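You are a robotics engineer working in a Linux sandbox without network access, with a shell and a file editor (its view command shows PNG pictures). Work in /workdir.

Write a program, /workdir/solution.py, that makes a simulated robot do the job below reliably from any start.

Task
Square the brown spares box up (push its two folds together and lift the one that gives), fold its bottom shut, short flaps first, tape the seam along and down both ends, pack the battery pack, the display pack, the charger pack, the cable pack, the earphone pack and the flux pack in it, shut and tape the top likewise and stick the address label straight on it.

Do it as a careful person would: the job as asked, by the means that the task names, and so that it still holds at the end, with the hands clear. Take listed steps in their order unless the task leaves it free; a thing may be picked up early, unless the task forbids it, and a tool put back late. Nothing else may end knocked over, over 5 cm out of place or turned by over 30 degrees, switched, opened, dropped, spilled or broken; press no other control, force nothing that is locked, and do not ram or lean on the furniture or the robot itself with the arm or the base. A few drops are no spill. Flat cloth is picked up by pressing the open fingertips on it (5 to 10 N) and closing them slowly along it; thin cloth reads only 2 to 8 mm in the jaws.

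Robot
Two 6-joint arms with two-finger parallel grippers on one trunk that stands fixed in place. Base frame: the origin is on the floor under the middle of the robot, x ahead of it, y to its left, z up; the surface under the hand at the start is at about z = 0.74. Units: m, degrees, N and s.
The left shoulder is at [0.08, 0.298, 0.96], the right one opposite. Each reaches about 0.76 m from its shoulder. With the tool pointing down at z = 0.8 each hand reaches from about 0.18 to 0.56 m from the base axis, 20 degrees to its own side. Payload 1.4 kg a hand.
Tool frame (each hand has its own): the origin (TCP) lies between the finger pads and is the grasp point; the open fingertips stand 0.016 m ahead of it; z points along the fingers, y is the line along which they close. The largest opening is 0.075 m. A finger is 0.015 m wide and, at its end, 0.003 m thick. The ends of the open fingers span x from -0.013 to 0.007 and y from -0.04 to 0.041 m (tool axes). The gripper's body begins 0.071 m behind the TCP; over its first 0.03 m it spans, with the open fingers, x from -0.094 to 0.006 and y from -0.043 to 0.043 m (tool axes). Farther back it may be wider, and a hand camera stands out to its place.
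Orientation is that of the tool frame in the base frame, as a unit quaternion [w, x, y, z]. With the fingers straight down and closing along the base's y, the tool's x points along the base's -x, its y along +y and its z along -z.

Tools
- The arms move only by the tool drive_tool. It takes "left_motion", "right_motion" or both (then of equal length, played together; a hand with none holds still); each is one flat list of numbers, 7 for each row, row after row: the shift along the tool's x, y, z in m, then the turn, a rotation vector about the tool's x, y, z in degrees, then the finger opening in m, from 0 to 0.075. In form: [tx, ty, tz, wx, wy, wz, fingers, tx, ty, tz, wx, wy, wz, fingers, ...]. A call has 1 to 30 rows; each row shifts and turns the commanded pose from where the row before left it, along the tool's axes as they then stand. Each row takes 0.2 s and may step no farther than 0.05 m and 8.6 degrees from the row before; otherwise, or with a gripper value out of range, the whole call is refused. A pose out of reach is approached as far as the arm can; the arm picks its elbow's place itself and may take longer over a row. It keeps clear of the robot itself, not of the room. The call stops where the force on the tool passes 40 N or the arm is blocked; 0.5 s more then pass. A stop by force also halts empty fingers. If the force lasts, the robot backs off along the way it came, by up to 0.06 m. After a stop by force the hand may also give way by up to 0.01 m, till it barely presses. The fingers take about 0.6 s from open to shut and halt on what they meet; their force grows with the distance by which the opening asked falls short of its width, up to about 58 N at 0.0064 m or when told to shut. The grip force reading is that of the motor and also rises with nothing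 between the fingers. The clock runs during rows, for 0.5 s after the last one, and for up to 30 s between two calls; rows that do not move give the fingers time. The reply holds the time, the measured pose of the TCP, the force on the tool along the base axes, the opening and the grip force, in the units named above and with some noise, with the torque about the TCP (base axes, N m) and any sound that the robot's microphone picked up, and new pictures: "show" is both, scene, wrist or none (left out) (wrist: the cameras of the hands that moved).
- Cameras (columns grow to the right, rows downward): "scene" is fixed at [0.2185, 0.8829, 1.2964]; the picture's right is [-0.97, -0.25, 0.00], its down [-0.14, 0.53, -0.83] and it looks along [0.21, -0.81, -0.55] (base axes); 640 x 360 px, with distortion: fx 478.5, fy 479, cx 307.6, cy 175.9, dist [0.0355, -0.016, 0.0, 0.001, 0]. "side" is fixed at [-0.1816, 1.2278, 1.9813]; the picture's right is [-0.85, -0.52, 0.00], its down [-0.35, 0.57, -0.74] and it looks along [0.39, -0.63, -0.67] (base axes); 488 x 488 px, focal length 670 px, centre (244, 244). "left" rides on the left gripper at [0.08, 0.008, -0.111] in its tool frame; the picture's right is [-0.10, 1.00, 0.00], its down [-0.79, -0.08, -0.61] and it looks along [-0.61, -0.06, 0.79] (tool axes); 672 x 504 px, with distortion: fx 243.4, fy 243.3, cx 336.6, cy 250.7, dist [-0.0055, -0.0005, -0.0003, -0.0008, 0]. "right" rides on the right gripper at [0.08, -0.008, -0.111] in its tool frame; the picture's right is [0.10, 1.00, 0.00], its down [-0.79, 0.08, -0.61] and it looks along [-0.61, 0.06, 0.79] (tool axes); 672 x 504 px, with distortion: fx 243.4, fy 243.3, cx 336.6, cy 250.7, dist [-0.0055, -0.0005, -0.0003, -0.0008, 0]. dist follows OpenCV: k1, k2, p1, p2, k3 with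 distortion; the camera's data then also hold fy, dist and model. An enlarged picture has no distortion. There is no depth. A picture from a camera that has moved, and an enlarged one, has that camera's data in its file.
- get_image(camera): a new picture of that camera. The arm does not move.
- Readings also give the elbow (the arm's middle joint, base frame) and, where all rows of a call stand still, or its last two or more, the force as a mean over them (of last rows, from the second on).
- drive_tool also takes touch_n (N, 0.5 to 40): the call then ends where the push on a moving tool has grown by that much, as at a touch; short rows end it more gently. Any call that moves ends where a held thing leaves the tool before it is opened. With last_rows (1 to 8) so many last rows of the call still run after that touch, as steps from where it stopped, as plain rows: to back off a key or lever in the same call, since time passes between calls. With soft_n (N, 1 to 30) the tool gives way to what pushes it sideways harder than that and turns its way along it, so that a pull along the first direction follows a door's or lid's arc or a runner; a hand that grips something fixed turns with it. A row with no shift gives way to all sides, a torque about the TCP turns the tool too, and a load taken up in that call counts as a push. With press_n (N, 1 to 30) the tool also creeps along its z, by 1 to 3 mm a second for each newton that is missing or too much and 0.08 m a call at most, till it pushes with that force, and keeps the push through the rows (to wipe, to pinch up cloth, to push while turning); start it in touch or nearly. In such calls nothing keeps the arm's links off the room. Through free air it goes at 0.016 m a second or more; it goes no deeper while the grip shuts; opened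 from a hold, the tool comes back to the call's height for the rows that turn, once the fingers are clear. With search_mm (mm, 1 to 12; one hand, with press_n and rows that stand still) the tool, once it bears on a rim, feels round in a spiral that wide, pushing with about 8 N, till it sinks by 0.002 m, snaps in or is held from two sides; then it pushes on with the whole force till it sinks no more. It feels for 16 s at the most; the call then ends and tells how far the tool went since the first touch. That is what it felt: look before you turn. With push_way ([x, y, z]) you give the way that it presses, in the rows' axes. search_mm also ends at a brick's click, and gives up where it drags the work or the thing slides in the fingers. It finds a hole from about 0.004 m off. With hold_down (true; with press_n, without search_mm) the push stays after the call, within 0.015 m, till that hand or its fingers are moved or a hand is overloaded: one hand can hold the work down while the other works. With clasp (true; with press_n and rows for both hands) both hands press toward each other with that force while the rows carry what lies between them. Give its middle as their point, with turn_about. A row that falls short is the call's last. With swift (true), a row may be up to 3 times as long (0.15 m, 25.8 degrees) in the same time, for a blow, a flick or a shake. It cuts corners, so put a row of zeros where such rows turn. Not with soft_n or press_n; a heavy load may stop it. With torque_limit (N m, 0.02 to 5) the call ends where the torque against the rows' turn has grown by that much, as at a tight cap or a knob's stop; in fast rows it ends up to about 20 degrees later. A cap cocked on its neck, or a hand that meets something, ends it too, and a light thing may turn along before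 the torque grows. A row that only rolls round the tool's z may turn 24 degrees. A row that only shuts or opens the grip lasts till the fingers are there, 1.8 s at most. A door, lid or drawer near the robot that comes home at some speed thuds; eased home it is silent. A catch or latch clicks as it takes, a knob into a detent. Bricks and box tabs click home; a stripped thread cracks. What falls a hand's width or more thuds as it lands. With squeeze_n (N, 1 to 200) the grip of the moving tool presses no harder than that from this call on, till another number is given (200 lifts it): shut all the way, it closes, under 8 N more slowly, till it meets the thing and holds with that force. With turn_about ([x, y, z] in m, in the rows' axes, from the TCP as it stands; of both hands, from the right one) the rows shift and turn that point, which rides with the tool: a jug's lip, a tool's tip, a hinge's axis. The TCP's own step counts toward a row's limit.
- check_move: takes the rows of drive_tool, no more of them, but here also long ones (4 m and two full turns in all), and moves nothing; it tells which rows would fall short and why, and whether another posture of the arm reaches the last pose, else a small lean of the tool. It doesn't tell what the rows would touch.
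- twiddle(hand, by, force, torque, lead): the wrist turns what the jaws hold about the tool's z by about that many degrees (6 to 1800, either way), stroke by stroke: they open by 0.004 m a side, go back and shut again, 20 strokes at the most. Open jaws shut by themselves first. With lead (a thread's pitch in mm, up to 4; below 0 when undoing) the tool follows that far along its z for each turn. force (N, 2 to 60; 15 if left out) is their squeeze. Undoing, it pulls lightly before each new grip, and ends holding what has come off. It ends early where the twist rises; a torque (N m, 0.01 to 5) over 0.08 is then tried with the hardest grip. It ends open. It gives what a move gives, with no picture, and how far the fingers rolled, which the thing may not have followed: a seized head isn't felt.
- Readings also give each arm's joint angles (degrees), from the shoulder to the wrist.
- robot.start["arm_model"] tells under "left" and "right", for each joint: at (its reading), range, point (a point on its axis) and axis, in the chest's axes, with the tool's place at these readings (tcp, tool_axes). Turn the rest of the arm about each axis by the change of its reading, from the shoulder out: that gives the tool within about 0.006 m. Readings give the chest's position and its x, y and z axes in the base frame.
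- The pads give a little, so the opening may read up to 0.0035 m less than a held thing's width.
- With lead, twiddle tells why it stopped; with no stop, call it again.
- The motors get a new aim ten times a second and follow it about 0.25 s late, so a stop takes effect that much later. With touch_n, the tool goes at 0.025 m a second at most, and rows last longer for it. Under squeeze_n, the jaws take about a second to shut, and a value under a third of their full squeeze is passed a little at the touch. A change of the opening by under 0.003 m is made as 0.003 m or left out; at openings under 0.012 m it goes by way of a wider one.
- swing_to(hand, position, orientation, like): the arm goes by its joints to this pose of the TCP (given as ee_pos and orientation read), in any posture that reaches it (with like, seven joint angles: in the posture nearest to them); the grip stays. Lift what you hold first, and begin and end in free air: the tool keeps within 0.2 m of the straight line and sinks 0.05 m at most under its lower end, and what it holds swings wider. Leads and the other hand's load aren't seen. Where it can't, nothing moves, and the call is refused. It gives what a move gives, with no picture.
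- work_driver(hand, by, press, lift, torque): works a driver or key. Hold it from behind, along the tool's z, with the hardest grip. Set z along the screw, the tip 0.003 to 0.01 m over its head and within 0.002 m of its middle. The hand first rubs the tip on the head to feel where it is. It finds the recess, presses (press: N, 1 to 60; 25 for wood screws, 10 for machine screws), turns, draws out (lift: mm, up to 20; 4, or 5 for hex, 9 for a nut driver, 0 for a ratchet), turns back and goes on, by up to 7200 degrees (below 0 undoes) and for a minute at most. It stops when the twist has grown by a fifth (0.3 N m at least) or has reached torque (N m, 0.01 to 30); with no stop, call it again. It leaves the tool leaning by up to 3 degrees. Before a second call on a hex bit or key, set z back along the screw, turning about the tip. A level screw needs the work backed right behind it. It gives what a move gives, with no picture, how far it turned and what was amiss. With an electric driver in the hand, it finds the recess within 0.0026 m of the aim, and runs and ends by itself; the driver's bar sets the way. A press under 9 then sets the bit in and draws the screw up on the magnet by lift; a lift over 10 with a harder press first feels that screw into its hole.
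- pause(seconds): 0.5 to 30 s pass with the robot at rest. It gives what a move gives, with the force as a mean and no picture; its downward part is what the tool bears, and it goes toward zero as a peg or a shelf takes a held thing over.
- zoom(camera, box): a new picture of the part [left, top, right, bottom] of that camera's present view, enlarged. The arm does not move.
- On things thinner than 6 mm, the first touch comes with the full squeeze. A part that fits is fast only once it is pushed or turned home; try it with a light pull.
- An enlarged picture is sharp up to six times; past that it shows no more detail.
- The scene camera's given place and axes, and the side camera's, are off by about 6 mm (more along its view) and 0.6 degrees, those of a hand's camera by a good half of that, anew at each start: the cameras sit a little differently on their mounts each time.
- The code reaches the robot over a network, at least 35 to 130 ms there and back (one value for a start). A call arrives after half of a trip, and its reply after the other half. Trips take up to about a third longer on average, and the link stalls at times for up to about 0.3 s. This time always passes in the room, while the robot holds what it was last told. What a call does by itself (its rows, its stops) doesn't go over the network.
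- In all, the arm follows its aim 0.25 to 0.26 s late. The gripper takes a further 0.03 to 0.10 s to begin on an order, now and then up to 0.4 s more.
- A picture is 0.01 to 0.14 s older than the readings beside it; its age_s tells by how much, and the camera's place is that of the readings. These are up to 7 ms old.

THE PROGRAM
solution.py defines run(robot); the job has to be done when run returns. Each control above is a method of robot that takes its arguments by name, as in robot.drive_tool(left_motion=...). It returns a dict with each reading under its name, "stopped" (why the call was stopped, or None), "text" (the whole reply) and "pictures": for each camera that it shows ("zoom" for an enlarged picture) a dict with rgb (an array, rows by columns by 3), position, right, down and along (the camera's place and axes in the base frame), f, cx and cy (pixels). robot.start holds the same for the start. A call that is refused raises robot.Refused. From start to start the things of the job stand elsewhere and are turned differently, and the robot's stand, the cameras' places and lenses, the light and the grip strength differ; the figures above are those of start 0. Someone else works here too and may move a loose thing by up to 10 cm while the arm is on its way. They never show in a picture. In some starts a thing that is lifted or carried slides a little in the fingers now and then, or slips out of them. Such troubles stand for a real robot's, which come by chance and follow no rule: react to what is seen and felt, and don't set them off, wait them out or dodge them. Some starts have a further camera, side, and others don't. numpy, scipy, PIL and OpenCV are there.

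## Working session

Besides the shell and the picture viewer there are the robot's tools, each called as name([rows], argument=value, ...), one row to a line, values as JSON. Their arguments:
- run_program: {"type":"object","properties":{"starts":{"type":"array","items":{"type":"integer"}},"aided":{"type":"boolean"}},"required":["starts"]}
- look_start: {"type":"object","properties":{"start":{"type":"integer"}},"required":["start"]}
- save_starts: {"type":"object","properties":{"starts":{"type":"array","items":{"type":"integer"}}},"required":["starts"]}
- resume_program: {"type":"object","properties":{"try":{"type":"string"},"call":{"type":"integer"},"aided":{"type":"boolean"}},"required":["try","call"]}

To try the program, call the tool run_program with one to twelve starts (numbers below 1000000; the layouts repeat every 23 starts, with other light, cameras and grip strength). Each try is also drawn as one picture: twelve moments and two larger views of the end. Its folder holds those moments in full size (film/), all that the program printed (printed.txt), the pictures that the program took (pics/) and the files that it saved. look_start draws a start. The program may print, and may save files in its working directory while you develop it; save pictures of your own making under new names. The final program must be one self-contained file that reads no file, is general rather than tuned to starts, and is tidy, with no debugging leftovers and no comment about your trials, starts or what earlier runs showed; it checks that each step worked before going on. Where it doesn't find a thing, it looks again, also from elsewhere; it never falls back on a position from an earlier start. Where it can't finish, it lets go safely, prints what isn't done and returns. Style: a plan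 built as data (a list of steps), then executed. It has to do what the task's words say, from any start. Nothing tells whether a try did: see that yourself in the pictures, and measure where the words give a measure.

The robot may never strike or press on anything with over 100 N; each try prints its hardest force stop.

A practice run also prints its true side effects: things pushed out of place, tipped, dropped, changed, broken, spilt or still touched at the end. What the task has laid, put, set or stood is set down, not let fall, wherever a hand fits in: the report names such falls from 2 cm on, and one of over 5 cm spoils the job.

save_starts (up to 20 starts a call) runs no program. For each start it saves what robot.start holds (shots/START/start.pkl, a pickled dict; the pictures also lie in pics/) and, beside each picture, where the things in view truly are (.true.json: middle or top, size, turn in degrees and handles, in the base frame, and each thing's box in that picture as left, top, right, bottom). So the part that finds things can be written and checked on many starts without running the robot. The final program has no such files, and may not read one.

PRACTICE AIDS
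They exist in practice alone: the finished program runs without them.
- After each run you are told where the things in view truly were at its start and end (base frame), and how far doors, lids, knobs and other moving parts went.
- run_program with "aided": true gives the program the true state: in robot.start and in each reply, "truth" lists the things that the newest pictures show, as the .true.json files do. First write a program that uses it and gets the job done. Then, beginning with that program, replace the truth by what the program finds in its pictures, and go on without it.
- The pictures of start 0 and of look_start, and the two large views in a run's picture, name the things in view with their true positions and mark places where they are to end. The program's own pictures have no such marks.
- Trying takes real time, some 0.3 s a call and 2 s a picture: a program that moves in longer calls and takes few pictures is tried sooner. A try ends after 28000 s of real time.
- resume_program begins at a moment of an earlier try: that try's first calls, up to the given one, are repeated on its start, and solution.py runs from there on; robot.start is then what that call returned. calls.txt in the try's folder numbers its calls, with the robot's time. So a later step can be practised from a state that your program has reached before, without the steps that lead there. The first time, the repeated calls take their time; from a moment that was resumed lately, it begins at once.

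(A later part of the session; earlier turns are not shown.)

```bash
cd /workdir && ls && cat build.py && cat prog/a_arm.py
```

```text
build.py
exp
mk.py
mk.sh
pics
prog
runs
shots
solution.py
src
start0
tmp
#!/usr/bin/env python3
"""build.py [-r RUN START STEP] [-l LAST] [extra.py]"""
import sys,glob
a=sys.argv[1:]; res=None; last=999; extra=''
while a:
    if a[0]=='-r':
        d=f'runs/{int(a[1]):03d}_start{a[2]}'; k,n,res=[l.split() for l in open(d+'/state.txt') if l.split()[0]==a[3]][-1]; print('try',d[5:],'call',n); a=a[4:]
    elif a[0]=='-l': last=int(a[1]); a=a[2:]
    else: extra+=open(a[0]).read(); a=a[1:]
src=''.join(open(f).read() for f in sorted(glob.glob('prog/?_*.py')))
open('solution.py','w').write(src+extra+f'\nRESUME={res!r}\nLAST={last}\n'+open('prog/dev.py').read())
compile(open('solution.py').read(),'solution.py','exec')
"""Sets up the brown spares box, packs it, tapes it shut and labels it.

The job is the list PLAN at the end of this file. All places are measured with the two hand
cameras, by fitting the outlines of known shapes. Units are metres, degrees and newtons.
"""
from collections import namedtuple

import cv2
import numpy as np
from scipy.spatial.transform import Rotation

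# ---------------------------------------------------------------- geometry

X, Y, Z = np.eye(3)
FLAT = X + Y
TABLE = 0.74


class Trouble(Exception):
    """A step did not work."""


def vec(*numbers):
    return np.array(numbers, float)


def norm(v):
    return float(np.linalg.norm(v))


def unit(v):
    return np.asarray(v, float) / norm(v)


def cross(a, b):
    return vec(a[1] * b[2] - a[2] * b[1], a[2] * b[0] - a[0] * b[2], a[0] * b[1] - a[1] * b[0])


def sin(angle):
    return np.sin(np.radians(angle))


def cos(angle):
    return np.cos(np.radians(angle))


def atan(y, x):
    return np.degrees(np.arctan2(y, x))


def wrap(angle, period=360):
    return (angle + period / 2) % period - period / 2


def heading(yaw):
    return vec(cos(yaw), sin(yaw), 0)


def yaw_of(v):
    return atan(v[1], v[0])


def level(point, z):
    return vec(point[0], point[1], z)


def rotation(turn):
    turn = np.radians(turn)
    return cv2.Rodrigues(turn)[0] if turn.ndim == 1 else Rotation.from_rotvec(turn).as_matrix()


def turn_of(matrix):
    return np.degrees(Rotation.from_matrix(matrix).as_rotvec())


def frame(z, x):
    """The orientation with this z axis whose x axis is nearest to x."""
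    z = unit(z)
    x = unit(x - z * (x @ z))
    return np.column_stack([x, cross(z, x), z])


# ---------------------------------------------------------------- the arms

LOW = vec(-148, -88, 2, -88, 2, -118)
HIGH = vec(173, 118, 175, 88, 178, 118)
REST = vec(0, 0, 90, 0, 90, 0)
LINKS = np.array([(0.02, 0, 0), (0, 0, 0.264), (0.245, 0, 0.06), (0.074, 0, 0), (0, 0, 0), (0.1663, 0, -0.044)])
FRICTION = vec(0.24, 0.95, 0.76, 1.06, 1.0, 0.71)
STIFFNESS = np.radians(vec(80, 80, 80, 10, 10, 10))
# How far off the joints' zeros, the camera's turn and shift, and the shoulder's turn and shift may be.
DOUBT = vec(0.6, 0.6, 0.7, 2.5, 2.5, 3, 0.4, 0.4, 0.3, 0.004, 0.0025, 0.005, 0.5, 0.7, 0.1, 0.008, 0.005, 0.004)
TIP = vec(0, 0, 0.016)
OPEN = 0.075
HULL = np.array([TIP, (0.105, 0, -0.11), (-0.094, 0.045, -0.06), (-0.094, -0.045, -0.06), (0, 0.06, -0.06), (0, -0.06, -0.06)])
CLEAR, LOW_CLEAR = 0.955, 0.855

Goal = namedtuple('Goal', 'place axes opening force point', defaults=(None, None, TIP))
Goal.__doc__ = 'Where a point of the tool is to be, with the tool axes, the opening and the force that it exerts.'


class Arm:
    """One arm: its kinematics, its calibration and what it was last told."""

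    def __init__(self, name, side):
        self.name, self.side = name, side
        self.shoulder = vec(0.06, 0.3 * side, 0.96)
        self.errors, self.doubt, self.stand = np.zeros(len(DOUBT)), np.diag(DOUBT), np.eye(3)
        self.reading = self.sent = self.wanted = None
        self.opening = self.width = OPEN
        self.load, self.adrift, self.cast = None, True, np.zeros(3)

    def ideal(self):
        return Arm(self.name, self.side)

    def correct(self, change, doubt):
        self.errors, self.doubt = self.errors + change, doubt
        self.stand, self.shoulder = rotation(self.errors[12:15]), self.shoulder + change[15:]

    def chain(self, angles):
        """The joints' places and axes, the TCP and the tool axes."""
        s = -self.side
        place, axes, points, lines = self.shoulder, self.stand, [], []
        for axis, angle, link in zip((s * Z, Y, Y, Y, -s * Z, s * X), (angles - REST).T, LINKS):
            points.append(place)
            lines.append(axes @ axis)
            axes = axes @ rotation(np.multiply.outer(angle, axis))
            place = place + axes @ link
        return points, lines, place, axes @ np.column_stack([-Z, Y, X])

    def forward(self, angles, point=TIP):
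        place, axes = self.chain(angles)[2:]
        return place + axes @ point, axes

    def inverse(self, place, axes, point=TIP):
        """Joint angles, and the least margin to a limit (below zero: out of reach)."""
        s = -self.side
        axes = self.stand.T @ axes
        wrist = (place - self.shoulder) @ self.stand - axes @ (point + vec(0.044, 0, 0.1663))
        out = unit(wrist * FLAT)
        across, z = cross(Z, out), axes[:, 2]
        pitch, yaw = atan(-z[2], z @ out), np.degrees(np.arcsin(np.clip(z @ across, -1, 1)))
        r, h = wrist @ out - 0.02 - 0.074 * cos(pitch), wrist[2] + 0.074 * sin(pitch)
        upper, fore = 0.264, np.hypot(0.245, 0.06)
        spare = upper + fore - 0.002 - np.hypot(r, h)
        span = np.clip(np.hypot(r, h), 0.03, upper + fore - 0.002)
        lift = 90 - atan(h, r) - np.degrees(np.arccos((upper ** 2 + span ** 2 - fore ** 2) / (2 * upper * span)))
        elbow = 180 + atan(0.06, 0.245) - np.degrees(np.arccos((upper ** 2 + fore ** 2 - span ** 2) / (2 * upper * fore)))
        up = cross(out * cos(pitch) - Z * sin(pitch), across)
        roll = atan(-axes[:, 0] @ cross(z, up), -axes[:, 0] @ up)
        angles = vec(s * yaw_of(out), lift, elbow, wrap(pitch - lift - elbow + 90), 90 - s * yaw, s * roll)
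        read = angles - self.errors[:6]
        return angles, min((read - LOW).min(), (HIGH - read).min(), spare * 1000)

    def solve(self, goal):
        return self.inverse(goal.place, goal.axes, goal.point)[0]

    def margin(self, goal):
        return self.inverse(goal.place, goal.axes, goal.point)[1]

    def lean(self, place, z, x, margin=8):
        """Tool axes near z and x, leant forward as far as the arm needs it to reach the place."""
        out = unit((place - self.shoulder) * FLAT)
        choices = [frame(unit(z) + k * out, x) for k in np.arange(0, 1.0, 0.04)]
        return max(choices, key=lambda axes: min(self.inverse(place, axes)[1], margin))

    def jacobian(self, angles, point):
        points, lines, place, axes = self.chain(angles)
        return np.cross(lines, place + axes @ point - points)

    def force_for(self, shift, point=TIP):
        """The force that would move this point of the tool by that much against the soft joints."""
        lever = self.jacobian(self.wanted, point)
        return np.linalg.solve(np.radians(lever.T / STIFFNESS @ lever), shift)

    @property
    def angles(self):
        return self.reading + self.errors[:6]

    @property
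    def axes(self):
        return self.forward(self.angles)[1]

    def at(self, point=TIP):
        return self.forward(self.angles, point)[0]

    def goal(self, point=TIP):
        return Goal(*self.forward(self.wanted, point), self.opening, None, point)

    def hull(self, angles):
        place, axes = self.chain(angles)[2:]
        return place[..., None, :] + HULL @ np.swapaxes(axes, -1, -2)


class Body:
    """Both arms, driven in joint angles with allowance for friction, load and the wanted force."""

    def __init__(self, robot):
        self.robot = robot
        self.left, self.right = self.arms = Arm('left', 1), Arm('right', -1)
        self.reply = None
        self.take(robot.start)
        self.settle()

    def take(self, reply):
        self.reply = reply
        for arm in self.arms:
            w, *xyz = reply[arm.name + '_orientation']
            posed = arm.ideal().inverse(vec(*reply[arm.name + '_ee_pos']), Rotation.from_quat(xyz + [w]).as_matrix(), 0 * TIP)[0]
            joints = np.delete(vec(*reply[arm.name + '_joint angles']), 2)
            arm.reading = joints + np.clip(posed - joints, -0.3, 0.3) / 2
            arm.width = reply[arm.name + '_grip_width']

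    def settle(self):
        """After a stop the robot's command is the measured pose."""
        for arm in self.arms:
            arm.sent, arm.wanted, arm.adrift = arm.reading, arm.angles, True

    def call(self, control, **arguments):
        reply = getattr(self.robot, control)(**arguments)
        if 'left_ee_pos' in reply:
            self.take(reply)
        return reply

    def heard(self, sound):
        return any(line.startswith('heard') and sound in line for line in self.reply['text'].split('\n'))

    def pause(self, seconds):
        self.call('pause', seconds=seconds)

    def anchor(self, arm):
        """Sends the command once as a pose, so that the rows that follow count from a known one."""
        place, axes = arm.ideal().chain(arm.sent)[2:]
        *xyz, w = Rotation.from_matrix(axes).as_quat().tolist()
        try:
            self.call('swing_to', hand=arm.name, position=place.tolist(), orientation=[w] + xyz,
                      like=np.insert(arm.sent, 2, 0).tolist())
            arm.adrift = False
        except self.robot.Refused:
            pass

    def send(self, plans, **options):
        """Plays lists of (motor angles, opening), one for each arm. False if the robot stopped."""
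        rows, stops = {arm: [] for arm in plans}, {arm: [arm.sent] for arm in plans}
        for stage in zip(*plans.values()):
            parts = 1
            for arm, (angles, _) in zip(plans, stage):
                (p, a), (q, b) = arm.chain(stops[arm][-1])[2:], arm.chain(angles)[2:]
                parts = max(parts, int(norm(q - p) / 0.043) + 1, int(norm(turn_of(a.T @ b)) / 7.6) + 1)
            for arm, (angles, opening) in zip(plans, stage):
                for step in np.linspace(stops[arm][-1], angles, parts + 1)[1:]:
                    (p, a), (q, b) = arm.chain(stops[arm][-1])[2:], arm.chain(step)[2:]
                    rows[arm].append([*(a.T @ (q - p)), *turn_of(a.T @ b), opening])
                    stops[arm].append(step)
        count = len(next(iter(rows.values())))
        for first in range(0, count, 30):
            last = min(first + 30, count)
            for arm in plans:
                options[arm.name + '_motion'] = np.ravel(rows[arm][first:last]).tolist()
                arm.sent, arm.opening = stops[arm][last], rows[arm][last - 1][6]
            if self.call('drive_tool', **options)['stopped']:
                self.settle()
                return False
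        return True

    def drive(self, paths):
        """Plays lists of (true joint angles, goal or None), one for each arm."""
        plans = {}
        for arm, path in paths.items():
            at, lead, opening, plans[arm] = arm.angles, np.zeros(6), arm.opening, []
            for angles, goal in path:
                moving = np.abs(angles - at) > 0.08
                lead, at = np.where(moving, FRICTION * np.sign(angles - at), lead), np.where(moving, angles, at)
                motors = angles + lead - arm.errors[:6]
                if arm.load:
                    motors += arm.jacobian(angles, arm.load[1]) @ (arm.load[0] * Z) / STIFFNESS
                if goal and goal.force is not None:
                    motors += arm.jacobian(angles, goal.point) @ goal.force / STIFFNESS
                if goal and goal.opening is not None:
                    opening = float(np.clip(goal.opening, 0, OPEN))
                plans[arm].append((np.clip(motors, LOW + 0.3, HIGH - 0.3), opening))
            arm.wanted = path[-1][0]
        return self.send(plans)

    def play(self, paths):
        """Plays lists of goals, one row for each goal."""
        return self.drive({arm: [(arm.solve(goal), goal) for goal in path] for arm, path in paths.items()})

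    def move(self, goals, step=0.03, rows=1):
        """Goes straight to the goals."""
        starts = {arm: arm.goal(goal.point) for arm, goal in goals.items()}
        turns = {arm: turn_of(starts[arm].axes.T @ goal.axes) for arm, goal in goals.items()}
        for arm, goal in goals.items():
            rows = max(rows, int(norm(goal.place - starts[arm].place) / step) + 1, int(norm(turns[arm]) / 7) + 1)
        return self.play({arm: [goal._replace(place=starts[arm].place * (1 - k) + goal.place * k,
                                              axes=starts[arm].axes @ rotation(turns[arm] * k))
                                for k in np.linspace(0, 1, rows + 1)[1:]] for arm, goal in goals.items()})

    def swing(self, targets, floor=CLEAR):
        """Goes by the joints to these angles, keeping the hands above the floor between the ends."""
        rows = max(int(np.abs(angles - arm.wanted).max() / 6) + 2 for arm, angles in targets.items())
        paths = {}
        for arm, angles in targets.items():
            least = min(floor, arm.hull(angles)[:, 2].min(), arm.hull(arm.wanted)[:, 2].min()) - 0.002
            path = np.linspace(arm.wanted, angles, rows + 1)[1:]
            for row in path:
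                while arm.hull(row)[:, 2].min() < least and row[1] > -60:
                    row[1] -= 0.5
            paths[arm] = [(row, None) for row in path] + [(angles, None)]
        return self.drive(paths)

    def rise(self, *arms, height=CLEAR + 0.01):
        """Lifts the hands straight up, out of everything on the table."""
        paths = {}
        for arm in arms:
            place, axes = arm.forward(arm.wanted)
            if arm.hull(arm.wanted)[:, 2].min() < height - 0.012:
                places = np.linspace(place, level(place, max(height, place[2] + 0.01)), 8)[1:]
                paths[arm] = [Goal(p, arm.lean(p, axes[:, 2], axes[:, 0], 2)) for p in places]
        done = not paths or self.play(paths)
        for arm in arms:
            if done and arm.adrift:
                self.anchor(arm)
        return done

    def hover(self, goals, height=CLEAR + 0.01):
        """Brings the hands over their goals, clear of everything on the table."""
        self.rise(*goals, height=height)
        targets = {}
        for arm, goal in goals.items():
            over = level(goal.place + goal.axes @ (TIP - goal.point), max(height, goal.place[2]))
            targets[arm] = arm.inverse(over, arm.lean(over, goal.axes[:, 2], goal.axes[:, 0]))[0]
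            if goal.opening is not None:
                arm.opening = goal.opening
        return self.swing(targets, height - 0.01)

    def grip(self, arm, opening, **options):
        return self.send({arm: [(arm.sent, float(np.clip(opening, 0, OPEN)))] * 2}, **options)

    def trim(self, *arms):
        """Feeds the remaining joint errors back."""
        return self.send({arm: [(arm.sent + np.clip(arm.wanted - arm.angles, -1, 1), arm.opening)] * 2 for arm in arms})
```

```bash
cd /workdir && cat prog/b_see.py
```

```text
# ---------------------------------------------------------------- pictures

COLUMNS, ROWS = 672, 504
LENS = vec(0.08, 0.008, -0.111)
JITTER = vec(0.25, 0.25, 0.25, 0.001, 0.001, 0.001)
Fit = namedtuple('Fit', 'values spread share count shifts')


def hidden(pixels, opening):
    """Whether these pixels of a hand camera may be covered by its own gripper."""
    k = opening / OPEN
    half = np.interp(pixels[..., 1], (194, 195, 320, 365, 430, ROWS), (-1, 10 + 68 * k, 100 + 90 * k, 110 + 85 * k, 160, 100))
    return np.abs(pixels[..., 0] - 340) < half


def sample(image, pixels):
    pixels = pixels.astype(np.float32)
    return cv2.remap(image, pixels[..., 0], pixels[..., 1], cv2.INTER_LINEAR)


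def ramp(value, zero, one):
    return np.clip((value - zero) * (1 / (one - zero)), 0, 1)


class View:
    """A picture of a hand camera, and where it was taken."""

    def __init__(self, arm, picture):
        self.arm, self.reading = arm, arm.reading
        self.lens = picture['f'], picture.get('fy', picture['f']), picture['cx'], picture['cy'], *picture.get('dist', [0] * 4)[:4]
        place, axes = arm.ideal().chain(arm.reading)[2:]
        self.mount = axes.T @ (picture['position'] - place), axes.T @ np.column_stack([picture[k] for k in ('right', 'down', 'along')])
        self.rgb = np.array(picture['rgb'], np.uint8)
        r, g, b = cv2.split(np.log(cv2.GaussianBlur(self.rgb.astype(np.float32), (0, 0), 0.8) + 4))
        self.logs = np.stack([r - g, g - b, np.maximum(np.maximum(r, g), b)])
        self.clear = (~hidden(np.stack(np.meshgrid(range(COLUMNS), range(ROWS)), -1), arm.width)).astype(np.uint8)
        self.shift = np.zeros(6)
        self.place = self.axes = self.basis = None
        self.locate()

    def tints(self):
        """How much redder, yellower and lighter than the table each pixel is, as logarithms."""
        return self.logs - self.arm.cast.astype(np.float32)[:, None, None]

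    def tints_at(self, points):
        tints, visible = self.spread_out(cv2.merge(list(self.tints())), points)
        return tints[visible].T

    def locate(self):
        """Sets the camera's pose from the arm's calibration, and how that pose depends on it."""
        errors = self.arm.errors
        points, lines, place, axes = self.arm.chain(self.reading + errors[:6])
        self.place = place + axes @ (self.mount[0] + errors[9:12])
        self.axes = axes @ rotation(errors[6:9]) @ self.mount[1]
        one, none = np.eye(3), np.zeros((3, 3))
        swings = (np.radians(np.cross(about, self.place - at)).T for about, at in ((lines, points), (one, points[0])))
        self.basis = np.block([[np.transpose(lines), axes, none, one, none], [next(swings), none, axes, next(swings), one]])

    def project(self, points, shift=None):
        shift = self.shift if shift is None else shift
        d = (points - self.place - shift[3:]) @ (rotation(shift[:3]) @ self.axes)
        fx, fy, cx, cy, k1, k2, p1, p2 = self.lens
        x, y = (d[..., k] / np.maximum(d[..., 2], 0.01) for k in (0, 1))
        r = np.minimum(x * x + y * y, 4)
        k = 1 + k1 * r + k2 * r * r
        return np.stack([cx + fx * (x * k + 2 * p1 * x * y + p2 * (r + 2 * x * x)),
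                         cy + fy * (y * k + p1 * (r + 2 * y * y) + 2 * p2 * x * y)], -1)

    def outline(self, pixels, spacing):
        """Points on the outline of projected convex solids, each a mix of two corners, and their normals."""
        mask = np.zeros((2 * ROWS, 2 * COLUMNS), np.uint8)
        found, first = [np.zeros((0, 5))], 0
        for corners in pixels:
            hull = cv2.convexHull(corners.astype(np.float32), returnPoints=False)[:, 0]
            cv2.fillConvexPoly(mask, np.round(np.clip(corners[hull], -3000, 3000) * 16).astype(np.int32), 1, shift=3)
            for i, j in zip(hull, np.roll(hull, -1)):
                side = corners[j] - corners[i]
                count = round(min(norm(side), 900) / spacing)
                found += [[(first + i, first + j, (k + 0.5) / count, side[1] / norm(side), -side[0] / norm(side))] for k in range(count)]
            first += len(corners)
        found = np.concatenate(found)
        if len(found):
            at, normals = mix(np.concatenate(pixels), found), found[:, 3:]
            filled = [sample(mask, 2 * (at + k * normals)[None])[0] > 0 for k in (-3, 1.2, 5)]
            framed = (at > 6).all(1) & (at < (COLUMNS - 7, ROWS - 7)).all(1)
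            found = found[filled[0] & ~filled[1] & ~filled[2] & framed & (sample(self.clear, at[None])[0] > 0)]
        return found

    def seek(self, member, at, normals, reach):
        """How far along each normal a thing's colour ends, and how sure that is."""
        steps = np.arange(-reach - 4, reach + 4.1, 0.5)
        pixels, side = at[:, None] + steps[:, None] * normals[:, None], normals[:, None, ::-1] * (1.3, -1.3)
        inside, rgb = (sum(sample(image, pixels + k * side) / np.float32(3) for k in (-1, 0, 1)) for image in (member, self.rgb))
        band, clear = cv2.blur(inside, (6, 1)), sample(self.clear, pixels)
        score = np.roll(band, 5, 1) * (1 - np.roll(band, -5, 1)) * np.roll(clear, -6, 1) * np.roll(clear, 6, 1)
        score = (score * np.exp(-0.25 * (steps / reach) ** 2))[:, 8:-8]
        slope, index = np.sum((np.roll(rgb, 1, 1) - np.roll(rgb, -1, 1)) ** 2, 2), np.arange(len(steps))
        peak = (slope * (np.abs(index - 8 - score.argmax(1)[:, None]) <= 4)).argmax(1)
        slope = slope * (np.abs(index - peak[:, None]) <= 2) + 1e-6
        return slope @ steps / slope.sum(1), score.max(1)

    def spread_out(self, image, points):
        """The image's values at a grid of points in the room, and whether each is in view."""
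        pixels = self.project(points)
        return sample(image, pixels), (sample(self.clear, pixels) > 0) & ((points - self.place) @ self.axes[:, 2] > 0.02)


def mix(corners, found):
    return corners[found[:, 0].astype(int)] * (1 - found[:, 2:3]) + corners[found[:, 1].astype(int)] * found[:, 2:3]


def align(views, model, guess, spread, colour, reaches=(22, 14, 8, 5, 3, 3), learn=False, spacing=7):
    """Fits the values of a model made of convex solids to the outline of its colour in the views.

    The cameras may shift within the doubt of the arms' calibration; with learn, that is updated.
    """
    guess, spread, n, m = vec(*guess), vec(*spread), len(guess), len(DOUBT)
    arms = list(dict.fromkeys(view.arm for view in views))
    size = n + m * len(arms) + 6 * len(views)
    maps = np.zeros((len(views), n + 6, size))
    for k, view in enumerate(views):
        a, b = n + m * arms.index(view.arm), n + m * len(arms) + 6 * k
        maps[k, :n, :n], maps[k, n:, a:a + m], maps[k, n:, b:b + 6] = np.diag(spread), view.basis @ view.arm.doubt, np.diag(JITTER)
    members, state, nudges = [colour(*view.tints()) for view in views], np.zeros(size), np.concatenate([spread, JITTER]) * 1e-3
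    for reach in reaches:
        values = guess + spread * state[:n]
        solids = model(*values)
        corners = [np.concatenate(solids)] + [np.concatenate(model(*(values + d))) for d in np.diag(nudges[:n])]
        slopes, misses, sure = [np.zeros((0, size))], [[]], [[]]
        for view, member, own in zip(views, members, maps):
            shift = own[n:] @ state
            pixels = [view.project(c, shift) for c in corners] + [view.project(corners[0], shift + d) for d in np.diag(nudges[n:])]
            found = view.outline(np.split(pixels[0], np.cumsum([len(s) for s in solids])[:-1]), spacing)
            if len(found):
                offset, score = view.seek(member, mix(pixels[0], found), found[:, 3:], reach)
                slope = np.array([(mix(p - pixels[0], found) * found[:, 3:]).sum(1) for p in pixels[1:]]).T / nudges
                slopes, misses, sure = slopes + [slope @ own], misses + [-offset], sure + [score]
        slopes, misses, sure = np.concatenate(slopes), np.concatenate(misses), np.concatenate(sure) > 0.35
        change = np.zeros(size)
        for k in range(8):
            weights = sure / (1 + ((misses + slopes @ change) / max(reach * 0.8 ** k / 2, 0.8)) ** 2) ** 2 / (2 + reach ** 2 / 4)
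            normal = slopes.T @ (slopes * weights[:, None]) + np.eye(size)
            change = -np.linalg.solve(normal, slopes.T @ (weights * misses) + state)
        state = state + change
    good, left = sure & (np.abs(misses + slopes @ change) < 1.6), np.linalg.inv(normal)
    if learn:
        for k, arm in enumerate(arms):
            part = slice(n + m * k, n + m * k + m)
            arm.correct(arm.doubt @ state[part], arm.doubt @ np.linalg.cholesky(left[part, part]))
        for view, shift in zip(views, state[n + m * len(arms):].reshape(-1, 6) * JITTER):
            view.shift = shift
            view.locate()
    return Fit(guess + spread * state[:n], spread * np.sqrt(np.diag(left)[:n]), good.sum() / max(len(good), 1), good.sum(), maps[:, n:] @ state)


class Viewpoints:
    """A stock of postures of one arm, above the table and on its own side, to look from."""

    def __init__(self, arm):
        angles = np.random.default_rng(0).uniform((-25, -25, 45, -10, 40, -110), (60, 80, 150, 82, 140, 110), (120000, 6))
        hull, (places, axes) = arm.hull(angles), arm.forward(angles, LENS * (1, arm.side, 1))
        low, high, wrist = (hull * (1, arm.side, 1)).min(1), hull.max(1), arm.chain(angles)[0][3]
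        safe = (low > (0.17, 0.03, LOW_CLEAR)).all(1) & (low[:, 2] < 1.17) & (high[:, 0] < 0.54) & (axes[:, 2, 2] < -0.6)
        safe &= (hull[..., 1].min(1) > -0.37) & (wrist[:, 1] > -0.31) & (wrist[:, 1] * arm.side > 0.07)
        mount = np.column_stack([(-0.1 * arm.side, 1, 0), (-0.79, -0.08 * arm.side, -0.61), (-0.61, -0.06 * arm.side, 0.79)])
        self.arm, self.angles, self.places, self.axes, self.low = arm, angles[safe], places[safe], axes[safe] @ mount, low[safe, 2]

    def missed(self, points):
        """For each posture, the share of the points that its camera would not see."""
        d = (points[None] - self.places[:, None]) @ self.axes
        pixels = (336, 251) + 243 * d[..., :2] / np.maximum(d[..., 2:], 0.01)
        framed = (pixels > 25).all(2) & (pixels < (COLUMNS - 25, ROWS - 25)).all(2)
        return 1 - (framed & ~hidden(pixels + (0, 18), self.arm.opening + 0.012)).mean(1)

    def best(self, points, floor, stand=None, avoid=()):
        """A near posture that shows the points, from about this stand and unlike the ones to avoid."""
        cost = 20 * self.missed(points) + np.abs(self.angles - self.arm.wanted).max(1) / 150 + 100 * (self.low < floor)
        cost += 4 * np.linalg.norm(self.places - points.mean(0), axis=1)
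        if stand is not None:
            cost += 8 * np.linalg.norm(self.places - stand, axis=1)
        for angles in avoid:
            cost += 4 * np.exp(-np.sum(((self.angles - angles) / (15, 25, 30, 25, 30, 70)) ** 2, 1) / 2)
        return self.angles[cost.argmin()]


# ---------------------------------------------------------------- shapes and colours

LENGTH, WIDTH, HALF, FLAP, CARD = 0.22, 0.15, 0.048, 0.076, 0.004
CUBE = np.array([(i, j, k) for i in (0, 1) for j in (0, 1) for k in (0, 1)], float)


def block(corner, a, b, c):
    return corner + CUBE @ np.array([a, b, c])


def tube(shear, flaps):
    """Walls and flaps: x along the length, z toward the end with the first four of the eight flaps."""
    x, y = X * LENGTH / 2, heading(shear) * WIDTH / 2
    corners, solids = [-x - y, x - y, x + y, y - x], []
    for k in range(4):
        p, q = corners[k], corners[(k + 1) % 4]
        along = unit(q - p)
        out, half, slot = cross(along, Z), HALF - CARD * (k % 2), 0.001 + 0.003 * (k % 2)
        solids.append(block(p - half * Z, q - p, out * CARD, 2 * half * Z))
        for end, fold in ((Z, flaps[k]), (-Z, flaps[4 + k])):
            face = out * cos(fold) + end * sin(fold)
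            solids.append(block(p + slot * along + half * end + (out - face) * CARD / 2, q - p - 2 * slot * along,
                                face * CARD, (end * cos(fold) - out * sin(fold)) * FLAP))
    return np.array(solids)


def lying_tube(x, y, yaw, shear):
    u = heading(yaw)
    return tube(shear, [0] * 8) @ np.array([u, Z, cross(u, Z)]) + vec(x, y, TABLE + CARD + WIDTH / 2 * sin(shear))


CARD_TINT, GRIPPER_TINT = vec(0.163, 0.165, -0.3), vec(-0.04, -0.12, -1.5)


def brown(red, yellow, light):
    return ramp(red + yellow, 0.1, 0.22) * ramp(red, 0.02, 0.09) * ramp(red + yellow, 0.8, 0.6)


def cream(red, yellow, light):
    return ramp(cv2.magnitude(red, yellow), 0.1, 0.05) * ramp(light, -0.8, -0.5)


def blue(red, yellow, light):
    return ramp(yellow, -0.18, -0.3) * ramp(red, -0.06, -0.14)


def black(red, yellow, light):
    return ramp(light, -0.45, -0.8) * ramp(cv2.magnitude(red + 0.05, yellow + 0.12), 0.25, 0.15)


def white(red, yellow, light):
    return ramp(cv2.magnitude(red + 0.05, yellow + 0.15), 0.1, 0.05) * ramp(light, -0.5, -0.2)


def orange(red, yellow, light):
    return ramp(red, 0.18, 0.28) * ramp(yellow, 0, 0.15) * ramp(yellow / np.maximum(red, 0.1), 3, 2)


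def green(red, yellow, light):
    return ramp(red, -0.1, -0.2) * ramp(yellow, -0.24, -0.14)


def purple(red, yellow, light):
    return ramp(yellow, -0.18, -0.3) * ramp(red, -0.07, -0.01)


def scarlet(red, yellow, light):
    return ramp(red - np.maximum(yellow, 0), 0.15, 0.4)


def printed(colour):
    """A colour together with the white print on it."""
    def both(red, yellow, light):
        return np.maximum(colour(red, yellow, light), ramp(cv2.magnitude(red, yellow), 0.07, 0.13) * (1 - brown(red, yellow, light)) * ramp(light, -0.9, -0.6))
    return both


Pack = namedtuple('Pack', 'width length height colour')
PACKS = {'battery': Pack(0.05, 0.07, 0.022, blue), 'display': Pack(0.05, 0.068, 0.024, black),
         'charger': Pack(0.046, 0.06, 0.036, white), 'cable': Pack(0.042, 0.072, 0.028, orange),
         'earphone': Pack(0.048, 0.056, 0.03, green), 'flux': Pack(0.042, 0.042, 0.032, purple)}


def placed(solids, x, y, yaw, z=TABLE):
    return [solid @ rotation(-yaw * Z) + vec(x, y, z) for solid in solids]


def brick(x0, x1, y0, y1, z0, z1):
    return block(vec(x0, y0, z0), (x1 - x0) * X, (y1 - y0) * Y, (z1 - z0) * Z)


def disc(x, y, radius, z0, z1):
    return np.array([vec(x, y, z) + radius * heading(yaw) for z in (z0, z1) for yaw in range(0, 360, 15)])


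def pack_shape(pack):
    """Only the top of the white pack differs enough from the table."""
    return [brick(-pack.width / 2, pack.width / 2, -pack.length / 2, pack.length / 2, (pack.height - 0.001) * (pack.colour is white), pack.height)]


GUN_SHAPE = [brick(-0.15, -0.021, -0.0293, -0.0094, 0.0155, 0.044), disc(0.039, 0.0075, 0.038, 0.054, 0.055)]
LABEL_SHAPE = [brick(-0.0382, 0.0382, -0.0574, 0.0574, 0.0755, 0.0758)]

CELL = 0.004
GRID = np.stack(np.meshgrid(np.arange(0.1, 0.9, CELL), np.arange(-0.7, 0.75, CELL), 0.0, indexing='ij'), -1)[:, :, 0]


def plan_view(views, colour, z):
    """The mean of a colour over the views, on a level plane."""
    total = seen = 0
    for view in views:
        values, visible = view.spread_out(colour(*view.tints()), GRID + z * Z)
        weight = visible * ramp(np.linalg.norm(GRID + z * Z - view.place, axis=2) / (view.place[2] - z), 3.5, 1.5)
        total, seen = total + values * weight, seen + weight
    return (total / np.maximum(seen, 0.3)).astype(np.float32)


def cells(points):
    """Places as the columns and rows of a plan view."""
    return (np.asarray(points)[..., :2] - GRID[0, 0, :2])[..., ::-1] / CELL


def footprint(solids, margin=0.0, shape=GRID.shape[:2]):
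    """The cells of a plan view that lie under the solids."""
    mask = np.ones(shape, np.uint8)
    for solid in solids:
        cv2.fillConvexPoly(mask, cv2.convexHull(np.round(cells(solid) * 8).astype(np.int32)), 0, shift=3)
    return cv2.distanceTransform(mask, cv2.DIST_L2, 5) * CELL <= margin


def find_shape(image, shape, yaws):
    """The place and yaw at which a shape stands out most in a plan view, and how much."""
    half, best = int(np.linalg.norm(np.concatenate(shape) * FLAT, axis=1).max() / CELL) + 6, (-1,)
    for yaw in yaws:
        inner, outer = (footprint(placed(shape, *GRID[half, half, :2], yaw), margin, (2 * half + 1,) * 2) for margin in (0, 0.016))
        rim = outer & ~inner
        score = cv2.filter2D(image, -1, inner / inner.sum() - 0.6 * rim / rim.sum(), borderType=cv2.BORDER_CONSTANT)
        cell = np.unravel_index(score.argmax(), score.shape)
        best = max(best, (score[cell], *GRID[cell][:2], yaw))
    return vec(*best[1:]), best[0]


def find_edge(image, places, inward, half):
    """The one of these places where a straight edge of the image's bright part lies, and the way inward."""
    def contrast(line):
        place, way = line
        points = place + np.linspace(-half, half, 80)[:, None] * cross(Z, way)
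        return np.diff(sample(image, cells([points - 0.008 * way, points + 0.008 * way])), axis=0).sum()
    return max(((place, heading(inward + turn)) for place in places for turn in range(-10, 11)), key=contrast)


def patch(x0, x1, y0, y1, z=TABLE):
    return np.array([(x, y, z) for x in np.linspace(x0, x1, 4) for y in np.linspace(y0, y1, 4)])
```

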